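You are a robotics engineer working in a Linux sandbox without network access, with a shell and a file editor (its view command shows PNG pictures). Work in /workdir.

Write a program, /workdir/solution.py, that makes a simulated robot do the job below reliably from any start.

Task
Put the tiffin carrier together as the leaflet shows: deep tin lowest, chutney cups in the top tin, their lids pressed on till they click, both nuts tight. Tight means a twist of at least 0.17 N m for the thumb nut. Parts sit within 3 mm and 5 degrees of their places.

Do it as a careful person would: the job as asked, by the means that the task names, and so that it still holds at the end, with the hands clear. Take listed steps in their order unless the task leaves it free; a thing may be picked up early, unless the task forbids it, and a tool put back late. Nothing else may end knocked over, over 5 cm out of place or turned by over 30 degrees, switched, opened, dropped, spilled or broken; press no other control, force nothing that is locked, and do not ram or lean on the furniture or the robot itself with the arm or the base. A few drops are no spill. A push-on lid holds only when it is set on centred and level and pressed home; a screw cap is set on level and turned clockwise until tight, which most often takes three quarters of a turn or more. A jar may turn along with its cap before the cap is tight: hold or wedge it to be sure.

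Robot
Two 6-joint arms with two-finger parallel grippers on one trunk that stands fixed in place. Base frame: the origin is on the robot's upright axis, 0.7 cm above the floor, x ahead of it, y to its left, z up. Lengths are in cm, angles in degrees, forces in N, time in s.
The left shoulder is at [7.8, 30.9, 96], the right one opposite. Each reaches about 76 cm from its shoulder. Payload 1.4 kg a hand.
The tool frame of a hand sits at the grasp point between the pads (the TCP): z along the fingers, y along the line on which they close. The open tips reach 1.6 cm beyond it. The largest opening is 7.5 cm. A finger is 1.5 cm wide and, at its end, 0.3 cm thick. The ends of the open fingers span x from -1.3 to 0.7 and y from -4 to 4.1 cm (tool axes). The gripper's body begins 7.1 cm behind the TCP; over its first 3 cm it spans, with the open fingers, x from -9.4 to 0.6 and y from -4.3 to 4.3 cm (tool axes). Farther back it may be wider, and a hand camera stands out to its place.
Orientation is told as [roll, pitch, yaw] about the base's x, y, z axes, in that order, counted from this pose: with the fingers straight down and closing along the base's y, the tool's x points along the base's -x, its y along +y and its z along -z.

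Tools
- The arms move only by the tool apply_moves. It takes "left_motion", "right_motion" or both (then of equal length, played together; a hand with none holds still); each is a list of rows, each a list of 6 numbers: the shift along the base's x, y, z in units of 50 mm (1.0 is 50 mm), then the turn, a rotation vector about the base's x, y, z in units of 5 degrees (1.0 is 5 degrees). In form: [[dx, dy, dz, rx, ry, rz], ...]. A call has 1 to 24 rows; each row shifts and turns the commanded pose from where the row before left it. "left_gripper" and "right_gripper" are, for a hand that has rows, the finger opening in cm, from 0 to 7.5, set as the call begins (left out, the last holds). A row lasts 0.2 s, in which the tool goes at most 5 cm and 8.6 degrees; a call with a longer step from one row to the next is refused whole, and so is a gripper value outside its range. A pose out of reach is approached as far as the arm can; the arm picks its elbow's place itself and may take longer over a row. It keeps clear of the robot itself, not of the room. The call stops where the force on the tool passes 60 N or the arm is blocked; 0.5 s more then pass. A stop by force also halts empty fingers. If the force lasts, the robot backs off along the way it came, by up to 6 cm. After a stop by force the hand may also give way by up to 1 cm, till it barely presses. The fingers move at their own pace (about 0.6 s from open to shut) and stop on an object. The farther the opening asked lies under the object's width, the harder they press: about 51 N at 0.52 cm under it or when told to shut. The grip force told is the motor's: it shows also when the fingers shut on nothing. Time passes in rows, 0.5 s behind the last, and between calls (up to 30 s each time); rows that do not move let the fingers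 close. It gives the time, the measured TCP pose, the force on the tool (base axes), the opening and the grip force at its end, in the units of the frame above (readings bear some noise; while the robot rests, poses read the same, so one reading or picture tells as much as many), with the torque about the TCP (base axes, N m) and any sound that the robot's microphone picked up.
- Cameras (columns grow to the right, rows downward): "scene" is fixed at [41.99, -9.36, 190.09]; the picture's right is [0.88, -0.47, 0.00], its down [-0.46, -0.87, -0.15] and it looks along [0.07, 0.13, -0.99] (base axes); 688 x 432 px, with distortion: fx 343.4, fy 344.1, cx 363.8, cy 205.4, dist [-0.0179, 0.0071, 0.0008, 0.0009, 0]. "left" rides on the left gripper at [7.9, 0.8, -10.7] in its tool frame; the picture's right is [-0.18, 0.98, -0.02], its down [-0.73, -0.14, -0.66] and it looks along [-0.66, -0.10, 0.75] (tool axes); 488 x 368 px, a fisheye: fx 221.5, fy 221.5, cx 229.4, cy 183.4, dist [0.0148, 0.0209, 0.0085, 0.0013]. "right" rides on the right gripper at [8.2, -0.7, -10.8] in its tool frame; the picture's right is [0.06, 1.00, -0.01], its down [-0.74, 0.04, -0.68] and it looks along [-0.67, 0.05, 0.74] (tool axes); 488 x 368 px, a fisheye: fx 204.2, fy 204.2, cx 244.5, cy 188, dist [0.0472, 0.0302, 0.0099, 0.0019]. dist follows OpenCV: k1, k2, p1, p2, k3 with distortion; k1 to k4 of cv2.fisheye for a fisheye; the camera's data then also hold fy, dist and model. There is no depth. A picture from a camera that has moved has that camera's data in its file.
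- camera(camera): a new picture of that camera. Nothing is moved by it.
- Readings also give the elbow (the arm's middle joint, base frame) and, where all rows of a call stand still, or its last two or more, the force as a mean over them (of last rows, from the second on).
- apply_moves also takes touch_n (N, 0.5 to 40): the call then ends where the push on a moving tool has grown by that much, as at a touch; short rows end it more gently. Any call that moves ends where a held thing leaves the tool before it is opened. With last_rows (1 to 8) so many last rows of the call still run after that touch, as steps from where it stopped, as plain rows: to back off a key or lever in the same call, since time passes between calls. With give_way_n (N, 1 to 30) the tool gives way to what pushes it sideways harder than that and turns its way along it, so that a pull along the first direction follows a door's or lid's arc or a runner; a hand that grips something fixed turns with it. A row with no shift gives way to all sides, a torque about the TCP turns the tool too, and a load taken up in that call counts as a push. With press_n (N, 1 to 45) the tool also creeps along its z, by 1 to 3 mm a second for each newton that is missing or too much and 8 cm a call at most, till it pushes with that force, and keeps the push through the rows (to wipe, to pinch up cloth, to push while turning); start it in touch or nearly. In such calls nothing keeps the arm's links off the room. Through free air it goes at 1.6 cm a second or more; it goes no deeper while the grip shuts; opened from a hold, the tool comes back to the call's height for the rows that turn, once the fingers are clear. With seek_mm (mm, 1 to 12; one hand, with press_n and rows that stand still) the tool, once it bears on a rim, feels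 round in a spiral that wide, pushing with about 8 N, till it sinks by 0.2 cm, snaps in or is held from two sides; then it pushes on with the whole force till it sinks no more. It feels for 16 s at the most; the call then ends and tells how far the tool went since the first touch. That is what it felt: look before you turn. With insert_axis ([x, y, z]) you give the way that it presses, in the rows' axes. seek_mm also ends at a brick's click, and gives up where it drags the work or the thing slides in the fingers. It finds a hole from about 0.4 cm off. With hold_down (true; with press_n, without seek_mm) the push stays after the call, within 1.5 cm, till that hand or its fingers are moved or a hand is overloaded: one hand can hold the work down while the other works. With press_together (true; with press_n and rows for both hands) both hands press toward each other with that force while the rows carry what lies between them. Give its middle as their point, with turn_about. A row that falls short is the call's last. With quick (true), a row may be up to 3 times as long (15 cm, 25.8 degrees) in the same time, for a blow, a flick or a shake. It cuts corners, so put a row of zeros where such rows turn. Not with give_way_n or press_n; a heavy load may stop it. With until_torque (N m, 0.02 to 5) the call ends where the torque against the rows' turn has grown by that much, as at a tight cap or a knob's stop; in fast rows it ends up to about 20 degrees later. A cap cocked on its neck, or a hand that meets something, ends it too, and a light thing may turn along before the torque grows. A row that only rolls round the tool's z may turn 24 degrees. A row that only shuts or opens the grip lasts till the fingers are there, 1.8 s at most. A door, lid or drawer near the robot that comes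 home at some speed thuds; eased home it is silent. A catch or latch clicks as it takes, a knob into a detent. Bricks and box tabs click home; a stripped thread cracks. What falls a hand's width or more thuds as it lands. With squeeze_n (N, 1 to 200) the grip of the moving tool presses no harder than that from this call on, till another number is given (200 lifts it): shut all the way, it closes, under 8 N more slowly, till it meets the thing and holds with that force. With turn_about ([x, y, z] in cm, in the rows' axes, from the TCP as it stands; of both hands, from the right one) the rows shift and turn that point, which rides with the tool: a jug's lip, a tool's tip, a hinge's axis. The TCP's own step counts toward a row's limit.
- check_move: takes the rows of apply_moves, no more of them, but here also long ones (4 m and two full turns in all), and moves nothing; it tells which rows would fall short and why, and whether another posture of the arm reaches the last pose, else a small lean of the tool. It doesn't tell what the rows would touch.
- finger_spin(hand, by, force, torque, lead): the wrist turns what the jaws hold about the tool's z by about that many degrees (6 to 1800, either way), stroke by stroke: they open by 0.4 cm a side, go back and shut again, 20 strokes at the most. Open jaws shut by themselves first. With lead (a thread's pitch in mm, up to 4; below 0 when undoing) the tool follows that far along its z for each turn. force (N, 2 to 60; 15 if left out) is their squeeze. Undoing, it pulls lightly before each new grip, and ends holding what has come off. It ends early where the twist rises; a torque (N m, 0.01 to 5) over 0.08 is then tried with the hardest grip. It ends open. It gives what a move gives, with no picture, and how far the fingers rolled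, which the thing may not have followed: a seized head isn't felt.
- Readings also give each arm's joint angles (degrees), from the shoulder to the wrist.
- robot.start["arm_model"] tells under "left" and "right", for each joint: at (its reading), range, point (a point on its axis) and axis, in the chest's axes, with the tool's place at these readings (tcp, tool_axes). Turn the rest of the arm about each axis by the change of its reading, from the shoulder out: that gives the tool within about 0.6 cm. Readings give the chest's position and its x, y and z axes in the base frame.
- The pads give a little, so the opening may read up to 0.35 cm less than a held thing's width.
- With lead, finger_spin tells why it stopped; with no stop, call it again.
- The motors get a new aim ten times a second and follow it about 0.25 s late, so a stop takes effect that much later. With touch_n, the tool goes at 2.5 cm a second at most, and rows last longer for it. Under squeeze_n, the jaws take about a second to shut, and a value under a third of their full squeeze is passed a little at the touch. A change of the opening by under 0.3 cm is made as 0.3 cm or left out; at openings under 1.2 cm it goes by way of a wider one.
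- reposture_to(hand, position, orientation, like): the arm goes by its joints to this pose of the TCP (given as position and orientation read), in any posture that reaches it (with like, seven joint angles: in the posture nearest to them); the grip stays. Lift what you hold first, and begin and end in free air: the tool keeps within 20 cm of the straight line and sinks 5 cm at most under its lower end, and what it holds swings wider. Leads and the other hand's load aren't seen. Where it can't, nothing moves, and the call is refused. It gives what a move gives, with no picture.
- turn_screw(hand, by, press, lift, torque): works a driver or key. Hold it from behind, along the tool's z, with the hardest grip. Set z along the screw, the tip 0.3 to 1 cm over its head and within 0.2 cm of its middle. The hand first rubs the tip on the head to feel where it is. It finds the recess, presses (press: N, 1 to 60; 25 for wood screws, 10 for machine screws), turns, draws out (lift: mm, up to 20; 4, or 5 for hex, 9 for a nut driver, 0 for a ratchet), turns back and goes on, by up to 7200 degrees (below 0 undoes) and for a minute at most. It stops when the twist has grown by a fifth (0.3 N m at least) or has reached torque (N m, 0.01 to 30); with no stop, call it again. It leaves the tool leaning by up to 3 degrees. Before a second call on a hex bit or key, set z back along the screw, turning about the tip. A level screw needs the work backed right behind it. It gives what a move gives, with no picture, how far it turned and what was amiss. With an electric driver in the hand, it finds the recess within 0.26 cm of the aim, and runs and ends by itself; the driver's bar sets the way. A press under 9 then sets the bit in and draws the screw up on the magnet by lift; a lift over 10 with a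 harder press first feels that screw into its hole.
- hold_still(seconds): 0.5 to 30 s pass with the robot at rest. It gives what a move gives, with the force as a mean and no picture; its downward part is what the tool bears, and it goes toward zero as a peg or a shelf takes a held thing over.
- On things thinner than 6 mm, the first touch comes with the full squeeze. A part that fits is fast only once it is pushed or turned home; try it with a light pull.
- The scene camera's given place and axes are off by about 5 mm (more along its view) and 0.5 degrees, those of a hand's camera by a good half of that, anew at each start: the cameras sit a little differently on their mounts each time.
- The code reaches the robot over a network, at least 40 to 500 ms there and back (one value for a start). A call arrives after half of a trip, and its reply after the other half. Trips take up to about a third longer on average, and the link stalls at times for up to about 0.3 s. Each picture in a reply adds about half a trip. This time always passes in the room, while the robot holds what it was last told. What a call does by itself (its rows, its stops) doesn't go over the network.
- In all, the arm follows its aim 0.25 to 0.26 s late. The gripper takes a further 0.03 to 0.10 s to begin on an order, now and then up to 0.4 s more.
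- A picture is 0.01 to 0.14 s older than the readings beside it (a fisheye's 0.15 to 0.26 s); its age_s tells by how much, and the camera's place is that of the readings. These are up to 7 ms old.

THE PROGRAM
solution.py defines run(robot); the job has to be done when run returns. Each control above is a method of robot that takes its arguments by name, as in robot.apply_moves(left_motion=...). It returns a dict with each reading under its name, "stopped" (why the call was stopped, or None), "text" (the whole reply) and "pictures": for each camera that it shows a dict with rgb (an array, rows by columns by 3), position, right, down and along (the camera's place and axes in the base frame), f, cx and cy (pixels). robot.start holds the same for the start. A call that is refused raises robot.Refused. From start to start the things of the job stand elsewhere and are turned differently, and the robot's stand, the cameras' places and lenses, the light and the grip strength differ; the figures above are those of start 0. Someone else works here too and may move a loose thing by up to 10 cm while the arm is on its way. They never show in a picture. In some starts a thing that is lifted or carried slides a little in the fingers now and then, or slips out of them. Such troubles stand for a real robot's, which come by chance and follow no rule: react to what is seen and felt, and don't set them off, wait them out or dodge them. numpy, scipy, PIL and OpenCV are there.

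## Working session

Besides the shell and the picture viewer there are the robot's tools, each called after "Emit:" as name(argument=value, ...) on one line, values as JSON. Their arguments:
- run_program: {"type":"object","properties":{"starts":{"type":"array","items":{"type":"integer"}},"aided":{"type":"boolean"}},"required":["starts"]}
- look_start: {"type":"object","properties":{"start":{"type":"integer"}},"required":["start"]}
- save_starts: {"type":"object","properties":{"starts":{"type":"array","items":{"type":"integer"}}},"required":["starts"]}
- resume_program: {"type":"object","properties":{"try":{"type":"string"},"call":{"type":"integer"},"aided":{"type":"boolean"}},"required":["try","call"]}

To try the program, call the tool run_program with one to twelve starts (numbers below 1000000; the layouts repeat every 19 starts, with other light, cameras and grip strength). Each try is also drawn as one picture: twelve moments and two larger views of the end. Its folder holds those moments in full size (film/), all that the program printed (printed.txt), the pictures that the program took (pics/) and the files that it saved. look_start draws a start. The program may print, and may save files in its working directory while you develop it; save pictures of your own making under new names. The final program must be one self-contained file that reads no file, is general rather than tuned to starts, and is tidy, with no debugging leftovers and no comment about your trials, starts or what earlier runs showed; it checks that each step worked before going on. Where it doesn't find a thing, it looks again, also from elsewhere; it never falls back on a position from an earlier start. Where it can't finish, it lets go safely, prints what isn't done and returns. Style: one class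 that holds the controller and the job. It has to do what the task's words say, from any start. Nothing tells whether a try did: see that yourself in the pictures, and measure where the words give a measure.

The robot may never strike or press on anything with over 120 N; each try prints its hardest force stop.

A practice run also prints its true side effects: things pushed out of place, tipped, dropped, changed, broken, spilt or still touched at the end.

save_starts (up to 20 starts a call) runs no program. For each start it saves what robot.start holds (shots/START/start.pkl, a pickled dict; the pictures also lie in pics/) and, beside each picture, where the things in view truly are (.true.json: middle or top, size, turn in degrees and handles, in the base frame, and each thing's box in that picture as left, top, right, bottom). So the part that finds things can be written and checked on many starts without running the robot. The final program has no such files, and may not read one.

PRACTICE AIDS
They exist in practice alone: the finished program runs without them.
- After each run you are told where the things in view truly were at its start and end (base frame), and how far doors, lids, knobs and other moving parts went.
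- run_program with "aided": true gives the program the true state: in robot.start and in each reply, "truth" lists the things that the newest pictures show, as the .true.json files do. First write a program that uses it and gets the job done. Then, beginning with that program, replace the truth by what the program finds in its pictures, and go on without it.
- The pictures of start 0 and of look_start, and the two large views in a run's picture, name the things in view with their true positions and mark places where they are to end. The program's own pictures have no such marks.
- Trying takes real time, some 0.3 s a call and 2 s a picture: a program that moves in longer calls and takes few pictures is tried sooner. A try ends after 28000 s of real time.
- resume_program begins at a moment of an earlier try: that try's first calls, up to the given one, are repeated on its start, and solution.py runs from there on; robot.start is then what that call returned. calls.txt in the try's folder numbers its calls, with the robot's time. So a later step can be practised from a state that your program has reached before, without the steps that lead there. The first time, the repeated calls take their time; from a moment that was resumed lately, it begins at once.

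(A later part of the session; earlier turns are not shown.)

```bash
cd /workdir && cat src/e_motion.py src/f_grasp.py
```

```text
    # ------------------------------------------------------------ moving

    def read_arm(self, arm, reply):
        angles = np.array(reply[arm.name + '_joint angles'])[arm.turning]
        # What the arm's error model leaves out changes as the arm moves.
        kept = math.exp(-norm(angles - arm.angles) / 40)
        self.mean[arm.drift] *= kept
        self.covariance[arm.drift] *= kept
        self.covariance[:, arm.drift] *= kept
        self.covariance[arm.drift, arm.drift] += (1 - kept ** 2) * DRIFT ** 2
        rotation = Rotation.from_euler('xyz', reply[arm.name + '_orientation'], degrees=True).as_matrix()
        arm.angles, arm.reading = angles, pose(reply[arm.name + '_position'], rotation @ FINGERS_DOWN)
        arm.width, arm.grip = reply[arm.name + '_width'], reply[arm.name + '_grip_force']
        arm.force, arm.moment = np.array(reply[arm.name + '_ft_force']), np.array(reply[arm.name + '_moment'])

    def reading_for(self, arm, tool):
        """What the arm reads when its tool truly has this pose."""
        reading = tool
        for _ in range(2):
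            reading = reading @ inverse(self.true_tool(arm, joint_angles(arm, reading)[0], reading)[0]) @ tool
        return reading

    def spare(self, arm, tool):
        """How many degrees the tightest joint has to spare at this true pose of the tool."""
        foot = pose(arm.shoulder)
        angles, stretch = joint_angles(arm, foot @ nudge(-self.mean[arm.foot_error]) @ inverse(foot) @ tool)
        angles = angles - self.mean[arm.joint_error[:6]]
        return min(stretch, np.min(angles - arm.limits[:, 0]), np.min(arm.limits[:, 1] - angles))

    def send(self, arm, aims, pace=4.5, rest=0, **options):
        """Leads the commanded pose through the aims, by at most `pace` cm a row, and rests some rows."""
        rows = []
        for aim in aims:
            step = gap(arm.aim, aim)
            count = max(1, math.ceil(max(norm(step[:3]) / pace, norm(step[3:]) / DEG / min(8, 4 * pace))))
            rows += [list(np.r_[step[:3], step[3:] / DEG] / 5 / count)] * count
            arm.aim = aim
        self.rested = not aims and not options
        rows += [[0.0] * 6] * rest
        for first in range(0, len(rows), 24):
            reply = self.robot.apply_moves(**{arm.name + '_motion': rows[first:first + 24]}, **options)
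            for each in self.arms:
                self.read_arm(each, reply)
            self.clicks += any(sound in (reply.get('heard') or '') for sound in ('snap', 'click'))
            arm.astray |= 'out of reach' in reply['text']
            if reply['stopped']:
                arm.aim, arm.astray = arm.reading, True
                raise Trouble(reply['stopped'])

    def aim_anew(self, arm):
        """After a stop or a move out of reach, the commanded pose is known only roughly. In free air, this sets it."""
        if arm.astray:
            arm.aim, arm.astray, self.rested = arm.reading, False, False
            orientation = Rotation.from_matrix(arm.aim[:3, :3] @ FINGERS_DOWN).as_euler('xyz', degrees=True)
            self.read_arm(arm, self.robot.reposture_to(hand=arm.name, position=arm.aim[:3, 3].tolist(),
                                                       orientation=orientation.tolist(), like=np.insert(arm.angles, 2, 0).tolist()))

    def set_fingers(self, arm, opening, **options):
        if opening != arm.opening or options:
            arm.opening = opening
            self.send(arm, [], rest=1, **{arm.name + '_gripper': opening}, **options)

    def surface(self, arm, width, spacing=0.5):
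        key = round(width, 1), spacing
        if key not in arm.surfaces:
            blocks = hand_blocks(key[0], arm.mount)
            arm.surfaces[key] = np.vstack([block_surface(block, spacing * (1 if k < 6 else 1.8))
                                           for k, block in enumerate(blocks)])
        return arm.surfaces[key]

    def obstacles(self, ignore=()):
        return [obstacle(self.where(part), self.scale * SOLIDS[part.kind]) for part in self.parts if part not in ignore]

    def surroundings(self, arm):
        """All that a moving arm has to keep clear of: the parts, the table and the other arm."""
        other = self.other(arm)
        elbow, wrist = forward(other, other.angles)[1][2:4]
        along = unit(wrist - elbow)
        forearm = pose(elbow, turn(unit(np.cross(UP, along)) * math.acos(along[2])))
        return self.obstacles([arm.load]) + [
            obstacle(np.eye(4), np.array([(0, 0, 0, 200, self.table - 9, self.table + BOARD)])),
            obstacle(self.where(other), hand_tubes(other.width, other.mount)),
            obstacle(forearm, np.array([(0, 0, 0, 5.0, -4, other.lower)]))]

    def ground(self, points):
        """The height of the table or of a board under each point."""
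        return self.table + BOARD * (on_grid(self.wood, points) > 0)

    def clearance(self, points, obstacles, enough=3.0):
        """How far the points keep from the obstacles, as far as that is less than enough."""
        low, high = points.min(0), points.max(0)
        for to_part, tubes, centre, radius in obstacles:
            if norm(centre - centre.clip(low, high)) < radius + enough:
                near = points[norm(points - centre) < radius + enough]
                if len(near):
                    enough = min(enough, distance_to(carry(to_part, near), tubes).min())
        return enough

    def body(self, arm, spacing=0.5):
        """Points on the hand and on what it holds, in the tool's axes."""
        points = self.surface(arm, max(arm.width, arm.opening), spacing)
        if arm.load:
            points = np.vstack([points, carry(arm.load.local, self.scale * np.vstack(SKINS[arm.load.kind]))])
        return points

    def within_reach(self, arm, tool, spare=2.5):
        """The pose, drawn in toward the shoulder as far as the arm needs."""
        for _ in range(40):
            if self.spare(arm, tool) > spare:
                return tool
            tool = shifted(tool, 0.5 * unit((arm.foot - tool[:3, 3]) * [1, 1, 0]))
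        return None

    def route(self, arm, target, height):
        """Poses that rise to a height, poses that swing over by the joints, and poses that sink to the target."""
        start = self.where(arm)
        spare = min(2.5, self.spare(arm, start) - 1, self.spare(arm, target) - 1)
        rise, sink = ([end] + [self.within_reach(arm, shifted(end, (z - end[2, 3]) * UP), spare)
                               for z in np.arange(height, end[2, 3] + 0.1, -1.5)[::-1]] for end in (start, target))
        if any(step is None for step in rise + sink):
            return None
        first, last = rise[-1], sink[-1]
        ends = [joint_angles(arm, end)[0] for end in (first, last)]
        swing = []
        count = 2 + int(max(norm(gap(first, last)[:3]) / 1.5, np.abs(ends[1] - ends[0]).max() / 3))
        for share in np.linspace(0, 1, count)[1:-1]:
            step = forward(arm, ends[0] + share * (ends[1] - ends[0]))[0]
            step[2, 3] = first[2, 3] + share * (last[2, 3] - first[2, 3])
            swing.append(self.within_reach(arm, step, spare))
        return None if any(step is None for step in swing) else (rise, [first] + swing + [last], sink[::-1])

    def find_path(self, arm, target, margin=2.5):
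        """The lowest path to the target that keeps the hand and its load clear of everything, or None."""
        obstacles, points, start = self.surroundings(arm), self.body(arm, 0.8), self.where(arm)
        if norm(gap(start, target) * [1, 1, 1, 20, 20, 20]) < 1.5:
            return [target]

        def clear(steps, needed):
            return all(self.clearance(carry(step, points), obstacles, needed) >= needed for step in steps)

        least = 0.6 * min(self.clearance(carry(end, points), obstacles) for end in (start, target))
        for height in np.arange(min(start[2, 3], target[2, 3]), self.table + 36, 1.5):
            legs = self.route(arm, target, height)
            if legs and clear(legs[1], margin) and clear(legs[0] + legs[2], least):
                return [step for leg in legs if len(leg) > 1 for step in leg[2:-1:2] + 2 * leg[-1:]][:-1]
        return None

    def travel(self, arm, target):
        self.aim_anew(arm)
        path = self.find_path(arm, target) or self.find_path(arm, target, 1.2)
        if path is None:
            raise Trouble(f'the {arm.name} arm finds no free path')
        self.send(arm, [self.reading_for(arm, step) for step in path])

    def glide(self, arm, target, pace=1.0, rest=0):
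        """Moves straight to a pose nearby, keeping the command's present lead on the tool."""
        self.send(arm, [advanced(arm.aim, gap(self.where(arm), target))], pace, rest)

    def home_in(self, arm, target, within=0.12):
        """Corrects the command until the fingertips are at the target."""
        for _ in range(8):
            tool = self.where(arm)
            if norm(carry(tool, FINGERTIP) - carry(target, FINGERTIP)) < within:
                break
            self.send(arm, [advanced(arm.aim, 0.6 * gap(tool, target))], 1.0)

    def relax(self, arm):
        """Takes the strain off the arm."""
        self.send(arm, [arm.reading])

    def shake(self, arm, strokes):
        """Eases the push on a load that has caught, and slides it to and fro."""
        load, base = self.where(arm.load), shifted(arm.aim, 0.5 * UP)
        self.send(arm, [load @ level([side * x, side * y, 0], side * yaw) @ inverse(load) @ base
                        for x, y, yaw in strokes for side in (1, 1, -1, -1)] + [base], 0.4)

    def lower(self, arm, touch, depth, spots, within, guided=-0.2, way=UP, shakes=()):
        """Steps down to the pose where a touch may come and on by `depth`, or until the hand bears on something
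        that the shakes do not free it from. It passes that pose only with the spots, given in the tool's axes,
        in line; below `guided` they are given some play. Returns the depth reached."""
        least_lag, waits, shakes = math.inf, 0, list(shakes)
        for _ in range(90):
            tool = self.where(arm)
            height, lag = tool[2, 3] - touch[2, 3], arm.reading[2, 3] - arm.aim[2, 3]
            least_lag = min(least_lag, lag)
            if shakes and height > 0.3 - depth and lag > least_lag + 1.1:
                self.shake(arm, shakes.pop(0))
                continue
            if height < 0.05 - depth or lag > least_lag + 1.25:
                break
            in_line = shifted(touch, height * way)
            miss = norm((carry(tool, spots) - carry(in_line, spots))[:, :2]).max()
            step = 0.45 * gap(tool, in_line) * (lag < least_lag + 0.85) * max(0.0, 1 - 0.12 * (height < guided) / miss)
            if step.any() and -0.1 < height and miss > within * (1 + waits / 8) + 0.1 * max(0, height - 0.5):
                waits += 1
            else:
                step[:3] -= way * np.clip(0.35 * height, 0.2, 0.9 if lag < least_lag + 0.7 else 0.3)
            self.send(arm, [advanced(arm.aim, step)])
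        return -height

    def draw_back(self, arm):
        """Leaves the thing that the hand has reached for, the way it came."""
        if arm.way_back is not None:
            way, arm.way_back = arm.way_back, None
            self.glide(arm, shifted(self.where(arm), way), 0.6, rest=1)

    def park(self, arm):
        corner = hand_pose([22, -50 * arm.mirror, 100], -40 * arm.mirror, 0)
        if norm(gap(self.where(arm), corner)[:3]) > 4:
            self.travel(arm, corner)

    def clear_hands(self):
        for arm in sorted(self.arms, key=lambda arm: -self.where(arm)[2, 3]):
            self.park(arm)
            self.set_fingers(arm, 7.5)

    def watch(self, arm, middle, avoid=(), side=0):
        """Brings a free hand's camera close to a point, clear of the other hand at the poses to avoid.
        It would rather look from `side` degrees around that point."""
        other, spots = self.other(arm), middle + 2 * np.vstack([np.eye(3), -np.eye(3), np.zeros((3, 3))])
        screens = [obstacle(tool, hand_tubes(3, other.mount)) for tool in avoid]
        obstacles = self.surroundings(arm)
        self.set_fingers(arm, 7.5)
        points, own = self.body(arm, 1.2), hand_tubes(arm.width, arm.mount)[:-2]
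        radial, options = bearing(middle - arm.foot), []
        for around, aside, tilt, dip, distance in itertools.product(
                (-45, -20, 0, 20, 45), (-35, 0, 35), (0, 15, 30, 45), (25, 40, 55), (16, 19, 22, 26, 30, 35)):
            tool = hand_pose([0, 0, 0], radial + around + aside, tilt)
            eye = middle + distance * (math.sin(dip * DEG) * UP - math.cos(dip * DEG) * heading(radial + around))
            tool = shifted(tool, eye - carry(tool, arm.mount[:3, 3]))
            sights = unit(carry(inverse(tool @ arm.mount), spots))
            if sights[:, 2].min() > 0.5 and sights[:, 1].min() > -0.6:
                options.append((distance + (0.05 + 0.003 * abs(side)) * abs(around - side) + 0.03 * abs(aside) + 0.1 * abs(dip - 40), eye, tool))
        best = None
        for cost, eye, tool in sorted(options, key=lambda option: option[0]):
            if best and cost > best[0]:
                break
            hand = carry(tool, points)
            if self.spare(arm, tool) > 5 and self.clearance(hand, obstacles) >= 3 and self.clearance(hand, screens, 6) >= 6:
                unseen = hidden(carry(inverse(tool), spots), arm.mount[:3, 3], own)
                for to_tool, tubes, _, _ in screens:
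                    unseen |= hidden(carry(to_tool, spots), carry(to_tool, eye), tubes)
                cost += 25 * unseen.mean()
                if (best is None or cost < best[0]) and self.find_path(arm, tool):
                    best = cost, tool
        if best:
            self.travel(arm, best[1])

    # ------------------------------------------------------------ grasping

    def grasps(self, kind):
        """The ways to hold a part: the tool's pose in the part's axes, and the opening to come with."""
        scale, top = self.scale, self.scale * HEIGHT[kind]

        def grasp(tip, azimuth, tilt, opening, lean=0.0):
            return Record(tool=tip_pose(tip, azimuth, tilt, lean), opening=opening, cost=(tilt / 40) ** 2 + (lean / 30) ** 2)

        if kind in TINS:
            return [grasp(5.72 * scale * heading(around) + (top - 1.9) * UP + (tilt / 36 - 0.7) * heading(around + side),
                          around + side, tilt, 2.0)
                    for around in range(0, 360, 10) if abs(wrapped(around, 180)) > 25
                    for side in (90, -90) for tilt in TILTS]
        if kind == 'frame':
            return [grasp(SPAN * scale * heading(around) + (top - 3.2) * UP + 0.3 * heading(around + side), around + side, tilt, 2.5)
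                    for around in (0, 180) for side in (60, 75, 90, 105, 120, -60, -75, -90, -105, -120) for tilt in TILTS[3:7]]
        if kind == 'handle':
            # The bar is square: it is held by two faces or by two edges, and turns in the fingers otherwise.
            return [grasp((HANDLE.bar_level * scale - math.cos(lean * DEG)) * UP + math.sin(lean * DEG) * heading(azimuth + 90),
                          azimuth, tilt, 4.0, lean)
                    for azimuth in (0, 180) for tilt in (-15,) + TILTS[:-1] for lean in (-41, 0, 41)]
        depth, opening = {'tiffin lid': (1.3, 4.0), 'cup': (0.8, 5.4), 'cup lid': (0.58, 5.4), 'nut': (0.9, 4.0)}[kind]
        return [grasp((top - depth) * UP, azimuth, tilt, opening) for azimuth in range(0, 360, 15) for tilt in TILTS]

    def ease(self, arm, tool, opening, obstacles, rise, caution=1.0):
        """What it costs to bring the hand to a pose from `rise` above it; infinite if it cannot be done."""
        spare = min(self.spare(arm, tool), self.spare(arm, shifted(tool, rise * UP)))
        if spare < 4 * caution:
            return math.inf
        points = carry(tool, self.surface(arm, opening))
        room = self.clearance(points, obstacles, 1.5)
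        low = points[points[:, 2] < self.table + BOARD]
        scrape = np.max(self.ground(low) - low[:, 2], initial=0)
        return math.inf if room < 0.25 * caution else 4 / spare + 0.8 / room + 5 * max(0.0, scrape - 0.2)

    def choose_grasp(self, part, place, goals, rise):
        """The best arm, grasp and goal to take a part from a place straight to one of the goals, or None."""
        obstacles, best = self.obstacles([part]), None
        for arm in self.arms:
            known = {}

            def ease(tool, opening, rise):
                key = (rise, *np.round(tool[:3].ravel(), 2))
                if key not in known:
                    known[key] = self.ease(arm, tool, opening, obstacles, rise)
                return known[key]

            for grasp in sorted(self.grasps(part.kind), key=lambda grasp: grasp.cost):
                if best and grasp.cost + 1.1 > best.cost:
                    break
                cost = grasp.cost + ease(place @ grasp.tool, grasp.opening, 5)
                for goal in goals if cost < math.inf else ():
                    total = cost + ease(goal @ grasp.tool, self.scale * GRIPS[part.kind][0] + RELEASE, rise)
                    if total < (best.cost if best else math.inf):
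                        best = Record(part=part, arm=arm, grasp=grasp, goal=goal, cost=total)
        return best
```

```bash
cd /workdir && cat src/h_handle.py src/i_press.py
```

```text
    # ------------------------------------------------------------ picking up and putting down

    def rest_level(self, part):
        """Takes a part on even ground to be level if it seems nearly so; one at a board's edge may lean."""
        place = self.where(part)
        even = np.ptp(self.ground(arc(place[:3, 3], RADIUS[part.kind] + 0.4, 0.5)[0])) == 0
        if slant(place) < (2.5 if RADIUS[part.kind] > 5 else 16 * even):
            self.loosen(part, spreads(0, 0, slant(place), 0))
            self.assume(part, None, level(place[:3, 3], bearing(place[:3, 0])), spreads(9, 9, 0.3, 90))

    def sight(self, part, arm):
        """Tells whether a part is under the hand, and finds its pose there."""
        return self.follow(part, self.look([arm], but=part), STIRRED if RADIUS[part.kind] > 5 else TUMBLED)

    def approach(self, part, plan):
        """Brings a hand over a part. Tells whether the plan still holds for what it sees there."""
        place = self.where(part)
        self.park(self.other(plan.arm))
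        self.set_fingers(plan.arm, plan.grasp.opening)
        self.travel(plan.arm, shifted(place @ plan.grasp.tool, 6 * way_out(place @ plan.grasp.tool)))
        if not self.sight(part, plan.arm):
            self.find_again(part, plan.arm)
            return False
        return norm(gap(place, self.where(part)) * [1, 1, 1, 8, 8, 8]) < 1.2

    def pick(self, part, plan):
        """Takes up the part under the hand, and finds how it sits in the fingers. Tells whether it was still there."""
        arm = plan.arm

        def sink(height, within):
            tool = self.where(part) @ plan.grasp.tool
            arm.way_back = 4 * way_out(tool)
            return self.lower(arm, shifted(tool, height * way_out(tool)), 0, [FINGERTIP], within, way=way_out(tool))

        sink(3, 0.5)
        if self.sight(part, arm) is False:
            self.draw_back(arm)
            self.find_again(part, arm)
            return False
        self.rest_level(part)
        if sink(1.2, 0.25) < -0.45 or sink(0, 0.15) < -0.45:
            raise Trouble(f'the fingers do not get down around the {part.kind}')
        self.set_fingers(arm, 0, squeeze_n=GRIPS[part.kind][1])
        if not self.grips(arm, part):
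            raise Trouble(f'the fingers missed the {part.kind}')
        self.attach(part, arm)
        arm.load, arm.way_back, part.seat, part.askew = part, 4 * UP, None, False
        self.draw_back(arm)
        self.loosen(part, spreads(0.07, 0.07, 2, 3) * [1, 3, 1, 1, 1, 1], inverse(part.local) @ pose(UP))
        self.follow(part, self.look([arm]), TUMBLED)
        return True

    def grips(self, arm, part):
        width = GRIPS[part.kind][0]
        return abs(arm.width - width * self.scale) < min(0.75 * width, 0.25 + 0.1 * width)

    def check_load(self, arm, views):
        if not self.grips(arm, arm.load) or self.follow(arm.load, views, TUMBLED) is False:
            raise Trouble(f'the {arm.load.kind} has slipped in the {arm.name} hand')

    def holding_pose(self, arm, place, above=0.0):
        """The tool's pose that puts the load at or above a place."""
        return shifted(place @ inverse(arm.load.local), above * UP)

    def choose_goal(self, arm, goals, rise, caution=0.1):
        """The goal that suits the load best as it now sits in the fingers."""
        obstacles = self.obstacles([arm.load])
        costs = [self.ease(arm, self.holding_pose(arm, goal), arm.width + RELEASE, obstacles, rise, caution) for goal in goals]
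        return goals[np.argmin(costs)] if min(costs) < math.inf else None

    def release(self, arm, parent):
        """Lets go of the load where it rests, and draws the fingers up from it."""
        part = arm.load
        self.relax(arm)
        self.attach(part, parent)
        arm.load, arm.way_back = None, 3.5 * way_out(self.where(arm))
        self.loosen(part, spreads(0.12, 0.25, 1.5, 1))
        self.set_fingers(arm, max(1.3, arm.width + RELEASE))
        self.draw_back(arm)

    def evenness(self):
        """How far each cell is from a board's edge."""
        flat = (np.abs(self.wood) > 0.4) & (cv2.morphologyEx(np.sign(self.wood), cv2.MORPH_GRADIENT, np.ones((3, 3))) == 0)
        return CELL * cv2.distanceTransform(flat.astype(np.uint8), cv2.DIST_L2, 5)

    def free_places(self, part, wanted, shun=()):
        """Even spots with room for a part, those closest to all the wanted points first."""
        radius, carrier = RADIUS[part.kind], self.where(self.frame)[:3, 3]
        free = (self.evenness() > min(5.0, radius + 0.7)) & (self.inland > radius + 2) & (self.inland < 38 - radius)
        free &= norm((GRID - carrier)[..., :2]) < 48
        for other in self.parts:
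            if other.parent is None and other is not part:
                free &= norm((GRID - self.where(other)[:3, 3])[..., :2]) > min(6.5, radius) + RADIUS[other.kind] + 1.5
        for centre in shun:
            free &= norm((GRID - centre)[..., :2]) > radius + 13
        cost, places = np.max([norm((GRID - point)[..., :2]) for point in wanted], 0), []
        while free.any() and len(places) < 40:
            spot = GRID[free][cost[free].argmin()]
            places.append(spot + self.ground(spot) * UP)
            free &= norm(GRID - spot) > 3
        return places

    def put_aside(self, arm, wanted, shun=()):
        """Puts the load down on a free spot."""
        for place in self.free_places(arm.load, wanted, shun):
            goal = self.choose_goal(arm, all_round(place), 4, 1.0)
            if goal is not None:
                return self.set_down(arm, goal)
        raise Trouble(f'there is no room to put the {arm.load.kind} down')

    def set_down(self, arm, place):
        """Puts the load on the table or on a board."""
        part = arm.load
        self.travel(arm, self.holding_pose(arm, place, 4))
        self.check_load(arm, self.look([arm]))
        self.lower(arm, self.holding_pose(arm, place), 1.5, [part.local[:3, 3]], 0.3)
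        self.release(arm, None)
        self.sight(part, arm)

    def plan_stopover(self, part, goals, rise):
        """A plan that takes a part to a spot from which some hand can take it to one of the goals."""
        plans = []
        for place in self.free_places(part, [arm.foot for arm in self.arms]):
            onward = RADIUS[part.kind] > 5 or self.choose_grasp(part, level(place), goals, rise)
            plan = onward and self.choose_grasp(part, self.where(part), all_round(place), 4)
            onward = plan and self.choose_grasp(part, plan.goal, goals, rise)
            if onward:
                plan.cost += onward.cost
                plans.append(plan)
            if len(plans) == 3:
                break
        return min(plans, key=lambda plan: plan.cost, default=None)

    def fetch(self, parts, seats, rise):
        """Gets one of the parts into a hand that can take it to one of the seats, by way of the table
        if no single grasp will do. Returns that arm and that seat."""
        for _ in range(8):
            goals = [self.where(self.frame) @ seat for seat in seats]
            for part in parts:
                self.rest_level(part)
            plans = [self.choose_grasp(part, self.where(part), goals, rise) for part in parts]
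            direct = any(plans)
            if not direct:
                plans = [self.plan_stopover(part, goals, rise) for part in parts]
            if not any(plans):
                raise Trouble(f'no hand can take the {parts[0].kind} to its place')
            plan = min(filter(None, plans), key=lambda plan: plan.cost)
            if self.approach(plan.part, plan) and self.pick(plan.part, plan):
                goal = self.choose_goal(plan.arm, goals if direct else all_round(plan.goal[:3, 3]), rise if direct else 4)
                if goal is None:
                    self.put_aside(plan.arm, [self.where(plan.part)[:3, 3]])
                elif direct:
                    return plan.arm, seats[[each is goal for each in goals].index(True)]
                else:
                    self.set_down(plan.arm, plan.goal if RADIUS[plan.part.kind] > 5 else goal)
        raise Trouble(f'the {parts[0].kind} cannot be got hold of')

    def relocate(self, part, choices):
        """Moves a part to the first of the choices that a hand can take it to. Each is a list of poses.
        Tells whether there was one."""
        for _ in range(4):
            self.rest_level(part)
            plan = next(filter(None, (self.choose_grasp(part, self.where(part), goals, 4) for goals in choices)), None)
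            if plan and self.approach(part, plan) and self.pick(part, plan):
                self.set_down(plan.arm, plan.goal)
                return True
        return False

    # ------------------------------------------------------------ fitting parts on

    def check_carrier(self, views):
        for part in self.family(self.frame)[1:]:
            self.loosen(part, np.sqrt(np.maximum(0, PLAY ** 2 - self.covariance[part.ids, part.ids])))
        if not self.follow(self.frame, views, SLID):
            raise Trouble('the carrier is not where it was')

    def check_both(self, arm):
        """Looks at the load and at the carrier with both hands' cameras."""
        views = self.look([arm, self.other(arm)])
        self.check_load(arm, views)
        self.check_carrier(views)

    def nearest(self, kind, place):
        """The part of this kind on the carrier that is closest to a place in the frame's axes."""
        return min((part for part in self.family(self.frame) if part.kind == kind),
                   key=lambda part: norm(part.local[:3, 3] - place))

    def seat_of(self, part):
        """Where a part belongs on the carrier. A cup's lid goes wherever its cup stands."""
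        seat = part.seat
        if part.kind == 'cup lid':
            seat = pose(carry(self.nearest('cup', seat[:3, 3]).local, self.scale * CAP.rest * UP), seat[:3, :3])
        return self.where(self.frame) @ seat

    def seat_error(self, part):
        """How far the part's worst point is from its seat: sideways and upward."""
        marks = self.scale * MARKS[part.kind]
        errors = carry(inverse(self.seat_of(part)) @ self.where(part), marks) - marks
        return norm(errors[:, :2]).max(), errors[:, 2].max()

    def insert(self, arm, entry, hover):
        """Lowers the load to its seat on the carrier, through the opening that it meets `entry` above the seat.
        Wherever it stays caught on the way it is lifted, looked at again and tried anew."""
        part, clicks, watcher = arm.load, self.clicks, self.other(arm)
        threaded = RADIUS[part.kind] > 5

        def above(height, offset=np.eye(4)):
            return self.holding_pose(arm, self.seat_of(part) @ offset, height)

        def spots():
            return carry(part.local, self.scale * MARKS[part.kind])

        self.travel(arm, above(hover))
        catch = entry
        for attempt in range(8):
            if attempt % 3 == 0:
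                spot = min(carry(above(entry), spots()), key=lambda spot: norm(spot - watcher.foot))
                self.watch(watcher, spot + (0 if threaded else HEIGHT[part.kind] + 0.7) * UP,
                           [above(hover), above(entry), above(0)], (0, 45, -45)[attempt // 3])
                self.check_both(arm)
            if catch == entry:
                self.lower(arm, above(entry + 1.1), 0, spots(), 0.2)
                self.check_both(arm)
            offset = level(0.07 * math.sqrt(max(0, attempt - 1)) * heading(137.5 * attempt), (0, 0, 2, -2)[attempt % 4])
            if self.lower(arm, above(catch, offset), min(2.4, catch + 0.15), spots(), 0.07, shakes=SHAKES) > 2.3:
                self.lower(arm, above(0), 0.15, spots(), 0.3, guided=entry, shakes=SHAKES[1:2])
            self.relax(arm)
            views = self.look(self.arms)
            self.check_carrier(views)
            self.follow(part, views, STIRRED if threaded else STIRRED[:2])
            across, up = self.seat_error(part)
            # Far down on the rods, a tin finds the rest of its way by itself.
            if self.clicks > clicks or across < 0.4 + 0.4 * threaded and up < np.clip(entry - 1.6, 0.25 + 0.1 * threaded, 1.2):
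                return
            catch = up if across < 0.4 and up < entry - 0.9 else entry
            self.glide(arm, shifted(self.where(arm), (catch + (1.7 if catch == entry else 1.0) - up) * UP), 0.5)
        raise Trouble(f'the {part.kind} does not go into its place')

    def seated(self, part, views):
        """Tells whether the pictures show a part in its seat on the carrier. A cup's lid may yet lean on the cup."""
        if self.follow(part, views, TUMBLED) is False or self.seat_error(part)[1] < -0.8:
            self.forget(part)
            raise Trouble(f'the {part.kind} is not to be seen on the carrier')
        across, up = self.seat_error(part)
        leeway = 1.6 if part.kind == 'cup lid' else 1.0
        return across < 0.4 and up < 0.35 * leeway and slant(part.local) < 8 * leeway

    def mount(self, kind, seats, entry, hover):
        """Sets a part of this kind into one of the seats, which differ only in their yaw. Returns that part."""
        parts = [part for part in self.kit if part.kind == kind]
        there = [part for part in parts if part.parent is self.frame and norm(part.seat[:3, 3] - seats[0][:3, 3]) < 1.5]
        if there and (there[0].fast or self.seated(there[0], self.look_at(there[0])) and not there[0].askew):
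            return there[0]
        arm, seat = self.fetch(there or [part for part in parts if part.parent is None], seats, max(3, hover - 0.7))
        part, clicks = arm.load, self.clicks
        part.seat = seat
        self.insert(arm, entry, hover)
        self.release(arm, self.frame)
        part.fast = kind == 'cup lid' and self.clicks > clicks
        self.glide(arm, self.within_reach(arm, shifted(self.where(arm), 3 * UP), 0.5), 1.5)
        views = self.look(self.arms)
        self.check_carrier(views)
        if not self.seated(part, views):
            raise Trouble(f'the {kind} does not sit right')
        return part

    def look_at(self, part):
        """A close picture of a part on the carrier."""
        top = carry(self.where(part), HEIGHT[part.kind] * UP)
        arm = min(self.arms, key=lambda arm: norm(top - arm.foot))
        self.clear_hands()
        self.watch(arm, top)
        views = self.look([arm])
        self.check_carrier(views)
        return views

    # ------------------------------------------------------------ pressing the cups' lids on

    def plan_press(self, lid):
        """The arm, and its tool's pose on the lid, that press hardest for a given lead of the command."""
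        top, obstacles = carry(self.where(lid), self.scale * HEIGHT[lid.kind] * UP), self.obstacles([lid])
        best = Record(cost=math.inf)
        for arm, aside, tilt in itertools.product(self.arms, range(-45, 46, 15), range(0, 55, 3)):
            tool = hand_pose(top, bearing(top - arm.foot) + aside, tilt)
            tool = tool @ pose([-min(FINGER_BACK, 0.1 + tilt / 15), 0, -FINGERTIP[2]])
            cost = 0.3 * self.ease(arm, tool, 0, obstacles, 3)
            if cost < best.cost:
                cost += strain(lead(arm, joint_angles(arm, tool)[0], -30 * UP, top)) * 8
                if cost < best.cost:
                    best = Record(cost=cost, arm=arm, tool=shifted(tool, -self.where(lid)[:3, 3]))
        if best.cost == math.inf:
            raise Trouble('no hand reaches a cup lid to press it')
        return best.arm, best.tool

    def press(self, lid):
        """Presses a lid with shut fingertips, ever harder, until it clicks or the arm can do no more."""
        arm, offset = self.plan_press(lid)

        def above(height):
            return shifted(offset, self.where(lid)[:3, 3] + height * UP)

        self.park(self.other(arm))
        self.set_fingers(arm, 0, squeeze_n=200)
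        self.travel(arm, above(3))
        self.check_carrier(self.look([arm]))
        clicks, arm.way_back = self.clicks, 4 * UP
        self.lower(arm, above(0.2), 0.25, [FINGERTIP], 0.15)
        base, angles, aims = arm.reading, arm.angles, []
        try:
            for force in np.arange(2.5, 48, 2.5):
                step = lead(arm, angles, -force * UP, carry(base, FINGERTIP))
                slid = norm((carry(arm.reading, FINGERTIP) - carry(base, FINGERTIP))[:2])
                if self.clicks > clicks or strain(step) > 1 or slid > 1.5:
                    break
                aims.append(advanced(base, step))
                self.send(arm, aims[-1:], 1.0)
            self.send(arm, aims[::-1] + [base], 2.5)
        except Trouble:  # the jolt of a stiff lid going home stops the arm
            self.relax(arm)
        lid.fast = self.clicks > clicks
        self.draw_back(arm)
        self.loosen(lid, spreads(0.05, 0.15, 1, 0))
```

```bash
cd /workdir && cat src/j_screw.py src/k_job.py src/z_run.py dev/tail.py
```

```text
    # ------------------------------------------------------------ turning the nuts

    def plan_stroke(self, arm, nut, screens):
        """The tool's poses, counted from the nut's place, along the widest clockwise stroke."""
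        centre, obstacles = self.where(nut)[:3, 3], self.obstacles([nut])
        tip = centre + (self.scale * HEIGHT['nut'] - 0.85) * UP
        points, best, best_worth = self.surface(arm, NUT_OPENING, 1.2), [], -math.inf
        for tilt in TILTS:
            stroke = []
            for azimuth in bearing(centre - arm.foot) + np.arange(90, -91, -STROKE_STEP):
                tool = tip_pose(tip, azimuth, tilt)
                free = (self.ease(arm, tool, NUT_OPENING, obstacles, 0) < 4 and self.spare(arm, tool) > 5
                        and self.clearance(carry(tool, points), screens, HAND_GAP) >= HAND_GAP)
                stroke = stroke + [shifted(tool, -centre)] if free else []
                worth = min(len(stroke), 47) - tilt / 4
                if len(stroke) > 12 and worth > best_worth:
                    best, best_worth = stroke[-47:], worth
        if not best:
            raise Trouble('there is no room to turn a nut')
        return best[1 - len(best) % 2:]

    def rod(self, arm, z):
        """A point of the rod on an arm's side, in the frame's axes."""
        return self.scale * np.array([math.copysign(SPAN, -arm.mirror * self.where(self.frame)[1, 0]), 0, z])

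    def hold_carrier(self, arm, screens):
        """Takes the carrier by the rod on an arm's side, as far as can be from the screens."""
        frame, obstacles, best = self.where(self.frame), self.surroundings(arm)[:-2], None
        for z, aside, tilt in itertools.product((3.0, 7.4, 11.5), range(-80, 81, 10), (45, 55, 65, 75, 85)):
            rod = carry(frame, self.rod(arm, z))
            tool = hand_pose(rod, bearing(rod - arm.foot) + aside, tilt) @ pose([0, 0, -0.8])
            if min(self.spare(arm, tool), self.spare(arm, tool @ pose(-4 * UP))) > 5:
                points = carry(tool, self.surface(arm, 1.5))
                room = self.clearance(points, obstacles, 1)
                cost = 1 / (room + 0.01) + np.mean([20 / (self.clearance(points, [each], 10) + 0.1) for each in screens])
                if room > 0.2 and (best is None or cost < best[0]):
                    best = cost, inverse(frame) @ tool
        if best is None:
            raise Trouble('no hand can hold the carrier')
        self.set_fingers(arm, 1.5)
        self.travel(arm, frame @ best[1] @ pose(-4 * UP))
        arm.way_back = -4.5 * self.where(arm)[:3, 2]
        for back in (2.0, 1.0, 0.0):
            if back:
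                self.check_carrier(self.look([arm]))
            self.home_in(arm, self.where(self.frame) @ best[1] @ pose(-back * UP))
        self.set_fingers(arm, 0, squeeze_n=25)
        if arm.width < 0.25:
            raise Trouble('the fingers missed the rod')

    def let_go(self, arm):
        """Frees a hand that holds on to something fixed."""
        self.relax(arm)
        self.set_fingers(arm, min(7.5, arm.width + 1.0))
        self.draw_back(arm)

    def square_up(self, holder):
        """The carrier turns a little with a nut. The hand at its rod turns it back, square to the robot."""
        self.check_carrier(self.look(self.arms))
        frame, tool = self.where(self.frame), self.where(holder)
        askew = np.clip(wrapped(bearing(frame[:3, 3]) - bearing(frame[:3, 1]), 180), -12, 12)
        way = np.cross(UP, unit((tool - frame)[:3, 3] * [1, 1, 0])) * 1.5 * SPAN * askew * DEG
        self.home_in(holder, shifted(tool, way), 0.5)

    def twist(self, arm, centre):
        """The torque that a nut at this place puts up against being screwed down."""
        return (arm.moment + np.cross(self.where(arm)[:3, 3] - centre, arm.force) / 100)[2]

    def feel_stroke(self, arm, nut, aims, centre):
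        """Turns a nut step by step until it is tight. Returns how many of the aims that took."""
        twists, done = [0.0] * 5, 0
        while not nut.fast and done < len(aims) - (1 if twists[-1] > SNUG else 7):
            steps = 1 if twists[-1] > SNUG else 3
            self.send(arm, aims[done + 1:done + steps + 1])
            done += steps
            twists.append(self.twist(arm, centre))
            nut.fast = min(twists[-2:]) > TIGHT or min(twists[-5:]) > 0.75 * TIGHT
        return done

    def screw(self, arm, nut, turns):
        """Screws down a nut until it has made so many turns or is tight, while the other hand holds the carrier."""
        holder = self.other(arm)
        if nut.fast or nut.turned >= turns:
            return
        self.clear_hands()
        self.hold_carrier(holder, [obstacle(shifted(tool, self.where(nut)[:3, 3]), hand_tubes(NUT_OPENING, arm.mount))
                                   for tool in self.plan_stroke(arm, nut, [])[::6]])
        stroke = self.plan_stroke(arm, nut, self.surroundings(arm)[-2:])
        done = len(stroke) // 2
        self.set_fingers(arm, NUT_OPENING)
        self.travel(arm, self.within_reach(arm, shifted(stroke[done], self.where(nut)[:3, 3] + 3 * UP)))
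        arm.way_back = 3 * UP
        views = self.look(self.arms)
        self.check_carrier(views)
        if not self.seated(nut, views):
            raise Trouble('a nut is off its rod')
        centre = home = self.where(nut)[:3, 3]
        for height in (1.2, 0):
            self.home_in(arm, shifted(stroke[done], centre + height * UP), 0.2)
        for _ in range(50):
            self.aim_anew(arm)
            self.send(arm, [self.reading_for(arm, shifted(tool, centre + 0.15 * UP)) for tool in stroke[:done + 1:2][::-1]])
            self.check_carrier(self.look([arm]))
            centre = self.where(nut)[:3, 3]
            self.home_in(arm, shifted(stroke[0], centre), 0.2)
            # Each stroke drags the carrier a little, so it also leads it back.
            homeward = np.linspace(0, 0.6, len(stroke))[:, None] * (home - centre) * [1, 1, 0]
            aims = [self.reading_for(arm, shifted(tool, centre + back - 0.1 * UP)) for tool, back in zip(stroke, homeward)]
            if nut.turned < FREE_TURNS:
                self.set_fingers(arm, 0, squeeze_n=20)
                self.send(arm, aims[2::2])
                done = len(aims) - 1
            else:
                self.set_fingers(arm, 0, squeeze_n=200)
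                done = self.feel_stroke(arm, nut, aims, centre)
            if not self.grips(arm, nut):
                nut.fast = False
                raise Trouble('the fingers slipped off a nut')
            nut.turned += done * STROKE_STEP / 360
            sunk = np.clip(PITCH * done * STROKE_STEP / 360, 0, max(0.0, nut.local[2, 3] - self.scale * STACK['nut']))
            nut.local = shifted(nut.local, -sunk * UP)
            if nut.fast or nut.turned >= turns:
                break
            self.relax(arm)
            self.set_fingers(arm, NUT_OPENING)
        else:
            raise Trouble('a nut does not get tight')
        self.loosen(nut, spreads(0, 0.15, 0, 0))
        self.relax(holder)
        self.let_go(arm)
        self.square_up(holder)
        self.let_go(holder)
        self.check_carrier(self.look(self.arms))

    # ------------------------------------------------------------ the job

    def place_frame(self):
        """Stands the frame near the robot and square to it, where the arms press hardest and have most room to turn."""
        even = self.evenness() * (self.wood < 0)
        free = (even > 6.8) & (self.inland > 9.5) & (self.inland < 30)
        for side in (SPAN, -SPAN):
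            free &= on_grid(even, GRID + [0, side, 0]) > 2.2
        for part in self.kit[1:]:
            if RADIUS[part.kind] > 5:
                free &= norm((GRID - self.where(part)[:3, 3])[..., :2]) > 17
        here = self.where(self.frame)[:3, 3] * [1, 1, 0]
        spot = min([here, *GRID[free]], key=lambda spot: norm((spot - HANDY) * [1, 0.4, 0]))
        if norm(spot - here) < 3:
            return
        for part in self.kit[1:]:
            if RADIUS[part.kind] < 5 and norm((self.where(part)[:3, 3] - spot)[:2]) < 13.5:
                places = self.free_places(part, [spot + [4, -14, 0]], [spot, here])
                if not self.relocate(part, [all_round(place) for place in places]):
                    return
        self.relocate(self.frame, [[level(spot + self.table * UP, bearing(spot) + side) for side in (90, -90)]])
        place = self.where(self.frame)
        self.assume(self.frame, None, level([*place[:2, 3], self.table], bearing(place[:3, 0])), spreads(9, 0.15, 0.15, 90))

    def thread(self, kind):
        """Lowers a tin, the tiffin's lid or the handle over the rods."""
        seats = all_round(self.scale * STACK[kind] * UP, 180)
        if kind == 'top tin':  # one ring for a cup goes toward the robot
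            seats = [min(seats, key=lambda seat: carry(self.where(self.frame) @ seat, seat_places()[2])[0])]
        free = HEIGHT['frame'] - STACK[kind]
        self.mount(kind, seats, self.scale * (free - MARKS[kind][0, 2] + 0.2), self.scale * free + 2.2)

    def cup_place(self, index):
        tin = self.kit[KIT.index('top tin')]
        return carry(tin.local, self.scale * (seat_places()[index] + TIN.floor * UP))

    def put_cup(self, index):
        self.mount('cup', all_round(self.cup_place(index)), 0.55, 6.3)

    def close_cup(self, index):
        place = self.nearest('cup', self.cup_place(index)).local[:3, 3] + self.scale * CAP.rest * UP
        lid = self.mount('cup lid', all_round(place, 7.5), 0.62, 3.9)
        if not lid.fast:
            self.press(lid)
        if not lid.fast:
            lid.askew = True
            raise Trouble('a cup lid does not click')

    def start_nut(self, arm, turns):
        self.screw(arm, self.mount('nut', all_round(self.rod(arm, NUT.rest)), 0.6, 2.5), turns)

    def tighten_nut(self, arm):
        nut = self.nearest('nut', self.rod(arm, 0))
        nut.fast = False
        self.screw(arm, nut, math.inf)

    def empty_hands(self):
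        """Gets both hands free, and puts down what they hold."""
        for arm in self.arms:
            if arm.load and not self.grips(arm, arm.load):
                self.forget(arm.load)
                arm.load = None
            if arm.way_back is not None and not arm.load:
                self.let_go(arm)
        for arm in self.arms:
            if arm.load:
                self.draw_back(arm)
                self.park(self.other(arm))
                self.put_aside(arm, [self.where(arm.load)[:3, 3], arm.foot + [30, 0, 0]])
        self.clear_hands()

    def attempt(self, step):
        """Does a step, and after a mishap sorts things out and tries again. Tells whether it got done."""
        for count in range(6):
            try:
                if count:
                    self.empty_hands()
                    self.survey()
                step()
                return True
            except (Trouble, self.robot.Refused) as trouble:
                print(f'Setback: {trouble}')
        return False

    def assemble(self):
        steps = [('finding the parts', self.survey), ('placing the frame', self.place_frame)]
        steps += [(kind, partial(self.thread, kind)) for kind in TINS]
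        steps += [(f'cup {3 - index}', partial(self.put_cup, index)) for index in (2, 1, 0)]
        steps += [(f'lid of cup {3 - index}', partial(self.close_cup, index)) for index in (2, 1, 0)]
        steps += [(kind, partial(self.thread, kind)) for kind in ('tiffin lid', 'handle')]
        # A nut that is driven home alone levers the handle up, so the first one is only run down.
        steps += [('left nut', partial(self.start_nut, self.left, FREE_TURNS)),
                  ('right nut', partial(self.start_nut, self.right, math.inf))]
        steps += [(f'tightening the {arm.name} nut', partial(self.tighten_nut, arm)) for arm in self.arms]
        while steps and self.attempt(steps[0][1]):
            steps.pop(0)
        self.attempt(self.empty_hands)
        print('Not done: ' + ', '.join(name for name, _ in steps) if steps else 'The tiffin carrier is put together.')


def run(robot):
    TiffinAssembler(robot).assemble()


# ================================================================= development only
import pickle, time, os, traceback
np.set_printoptions(precision=2, suppress=True, linewidth=170)
KIND = {'tiffin frame': 'frame', 'deep tiffin tin': 'deep tin', 'shallow tiffin tin': 'shallow tin', 'top tiffin tin': 'top tin',
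        'tiffin lid': 'tiffin lid', 'tiffin handle': 'handle', 'chutney cup': 'cup', 'cup lid': 'cup lid', 'thumb nut': 'nut'}


class Proxy:
    def __init__(s, robot):
        s._r = robot; s.start = robot.start; s.Refused = getattr(robot, 'Refused', Exception); s.log = [('start', {}, robot.start)]; s.truth = robot.start.get('truth')

    def __getattr__(s, name):
        def call(**kw):
            rep = getattr(s._r, name)(**kw)
            s.log.append((name, kw, {**rep, 'pictures': {c: {**p, 'rgb': None} for c, p in rep.get('pictures', {}).items()}}))
            odd = [l for l in rep['text'].split('\n') if not l.startswith(('left', 'right', 'chest', 'time_s', 'truth', 'stops so far'))] if name != 'camera' else []
            if odd or rep.get('stopped'): print('[%d]  !!' % (len(s.log) - 1), rep.get('stopped'), ' | '.join(odd)[:400])
            if 'truth' in rep: s.truth = rep['truth']
            return rep
        return call


def overlay(self, view, sc=2):
    im = cv2.resize(view.rgb, None, fx=sc, fy=sc, interpolation=cv2.INTER_CUBIC)
    for k, f in getattr(view, 'fits', {}).items():
        if not f: continue
        for p, a in zip(f.pixels, f.agreement):
            c = tuple(np.round((p + .5) * sc - .5).astype(int).tolist())
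            cv2.circle(im, c, 1, (0, 0, 255) if a > .4 else (255, 0, 0), -1)
        c = np.round(f.pixels.mean(0) * sc).astype(int).tolist()
        cv2.putText(im, '%.2f/%d' % (f.share, f.surprise), tuple(c), 0, .45, (255, 0, 255), 1)
    e = cv2.morphologyEx(np.isfinite(view.depth).astype(np.uint8), cv2.MORPH_GRADIENT, np.ones((2, 2)))
    im[cv2.resize(e, None, fx=sc, fy=sc, interpolation=cv2.INTER_NEAREST) > 0] = (255, 255, 0)
    return im


class Dev(TiffinAssembler):
    save_overlays = True; stage = None

    def say(self, *a):
        print('[%d]' % (len(self.robot.log) - 1), *a)

    def take_picture(self, arm=None):
        v = TiffinAssembler.take_picture(self, arm); v.i = len(self.robot.log) - 1; v.fits = {}
        self.flush(); self.pending = getattr(self, 'pending', []) + [v]
        return v

    def flush(self, keep=3):
        p = getattr(self, 'pending', [])
        while len(p) > keep:
            v = p.pop(0)
            if self.save_overlays: cv2.imwrite('ov_%04d.jpg' % v.i, overlay(self, v)[..., ::-1], [1, 85])

    def match(self, view, part):
        f = TiffinAssembler.match(self, view, part)
        if hasattr(view, 'fits'):
            o = view.fits.get(part.key)
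            if not o or (f and f.share > o.share): view.fits[part.key] = f
        return f

    def study(self, views, parts, *a):
        r = TiffinAssembler.study(self, views, parts, *a); self.shares = getattr(self, 'shares', []) + ['%.2f/%d' % r]
        return r

    def follow(self, part, views, slacks):
        self.shares = []; a = self.where(part); r = TiffinAssembler.follow(self, part, views, slacks); e = gap(a, self.where(part))
        self.say('    follow', part.kind, *self.shares, 'moved', e[:3], (e[3:] / DEG).round(1), '' if r else 'HIDDEN' if r is None else 'FAILED')
        return r

    def checkpoint(self, name):
        self.send(self.left, [], rest=1)
        for a in self.arms: a.surfaces = {}
        state = {k: v for k, v in vars(self).items() if k not in ('robot', 'pending', 'count', 'last')}
        pickle.dump(state, open('cp_%s.pkl' % name, 'wb')); self.say('CHECKPOINT', name)

    def lower(self, arm, touch, depth, spots, within, **k):
        n = len(self.robot.log); r = TiffinAssembler.lower(self, arm, touch, depth, spots, within, **k)
        self.say('    lower %.2f of %.2f in %d calls' % (r, depth, len(self.robot.log) - n), 'miss', (carry(self.where(arm), spots) - carry(touch, spots))[:, :2].ravel(), 'lag', gap(arm.aim, arm.reading)[:3])
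        return r

    def seat_error(self, part):
        r = TiffinAssembler.seat_error(self, part); self.say('  seat error', part.kind, np.array(r), 'z/s %.2f' % ((inverse(self.where(self.frame)) @ self.where(part))[2, 3] / self.scale)); self.report([part, self.frame]); return r

    def shake(self, arm, strokes):
        a = self.where(arm.load); TiffinAssembler.shake(self, arm, strokes); self.say('    shake', gap(a, self.where(arm.load))[:3])

    def find_lugs(self, part, views):
        a = part.local; TiffinAssembler.find_lugs(self, part, views)
        if a is not part.local: self.say('LUGS', part.kind, gap(a, part.local)[5] / DEG)

    def square_up(self, holder):
        TiffinAssembler.square_up(self, holder); self.say('  square up'); self.report([self.frame])

    def set_fingers(self, arm, opening, *a, **k):
        TiffinAssembler.set_fingers(self, arm, opening, *a, **k)
        if opening == 0: self.say('  shut', arm.width, arm.grip)

    def choose_grasp(self, part, *a, **k):
        t = time.time(); p = TiffinAssembler.choose_grasp(self, part, *a, **k)
        self.say('plan', part.kind, part.key, p and '%s cost %.1f tilt %d' % (p.arm.name, p.cost, 180 - slant(p.grasp.tool)), '%.1fs' % (time.time() - t)); return p

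    def from_truth(self):
        for t in self.robot.truth:
            if t['name'] not in KIND: continue
            k = KIND[t['name']]
            z = t['centre'][2] - HEIGHT[k] / 2
            small = k in ('cup', 'cup lid', 'nut')
            p = [p for p in self.kit if p.kind == k and p not in self.parts][0]; self.parts.append(p); self.put(p, None, level([*t['centre'][:2], z], t['yaw']), spreads(.3, .3, 5 if small or t['tilt'] else .15 if k == 'frame' else 1, 0 if small else 2))

    def find_again(self, part, arm):
        self.say('FIND AGAIN', part.kind); TiffinAssembler.find_again(self, part, arm); self.report([part])

    def discover(self, part, views):
        TiffinAssembler.discover(self, part, views); self.say('  discover', part.kind, part in self.parts and self.where(part)[:3, 3])

    def twist(self, arm, centre):
        t = TiffinAssembler.twist(self, arm, centre); self.tw = getattr(self, 'tw', []) + [t]; return t

    def feel_stroke(self, arm, nut, *a):
        self.tw = []; r = TiffinAssembler.feel_stroke(self, arm, nut, *a); self.say('  stroke %.2f' % nut.turned, r, np.array(self.tw), 'w', arm.width); return r

    def attempt(self, step):
        self.count = getattr(self, 'count', 0) + 1
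        if self.stage is not None and self.count <= int(self.stage): return True
        if self.count > getattr(self, 'last', 99): return True
        self.say('STEP', self.count, getattr(step, 'func', step).__name__, [getattr(a, 'name', a) for a in getattr(step, 'args', ())], 't=%.0f' % [e[2]['time_s'] for e in self.robot.log if 'time_s' in e[2]][-1])
        r = TiffinAssembler.attempt(self, step)
        if r: self.checkpoint('%02d' % self.count)
        return r

    def find(self, kind):
        return [p for p in self.parts if p.kind == kind]

    def report(self, parts=None):
        for p in (parts or self.parts) if self.robot.truth else ():
            T = self.where(p); c = carry(T, [0, 0, HEIGHT[p.kind] * self.scale / 2])
            ts = [t for t in self.robot.truth if KIND.get(t['name']) == p.kind]
            if not ts: continue
            t = min(ts, key=lambda t: norm(c - t['centre']))
            self.say('%-11s' % p.kind, 'true', t['centre'], t['yaw'], t['tilt'], 'err', c - t['centre'], 'yaw %.1f tilt %.1f' % (wrapped(bearing(T[:3, 0]) - t['yaw'], 180), slant(T)))


def main(robot, body):
    """prints go to out.txt, only a short tail is shown"""
    import io, contextlib
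    r = Proxy(robot); buf = io.StringIO(); t = time.time()
    with contextlib.redirect_stdout(buf):
        if robot.start['time_s'] > 1:
            import glob
            def off(f): return sum(norm(a.reading[:3, 3] - r.start[a.name + '_position']) for a in pickle.load(open(f, 'rb'))['arms'])
            f = min(sorted(glob.glob('/workdir/runs/*/cp_*.pkl'))[-400:], key=off)
            d = Dev.__new__(Dev); vars(d).update(pickle.load(open(f, 'rb'))); d.robot = r; d.stage = f.split('cp_')[1][:-4]; d.say('resumed', f, off(f))
            for a in d.arms: d.read_arm(a, r.start)
        else: d = Dev(r)
        try: body(d)
        except Exception: traceback.print_exc(file=buf)
        d.flush(0); d.say('real %.0f s, cpu %.0f s' % (time.time() - t, time.process_time()))
    open('out.txt', 'w').write(buf.getvalue()); print(buf.getvalue()[-150:])
    pickle.dump(r.log, open('log.pkl', 'wb'))
```

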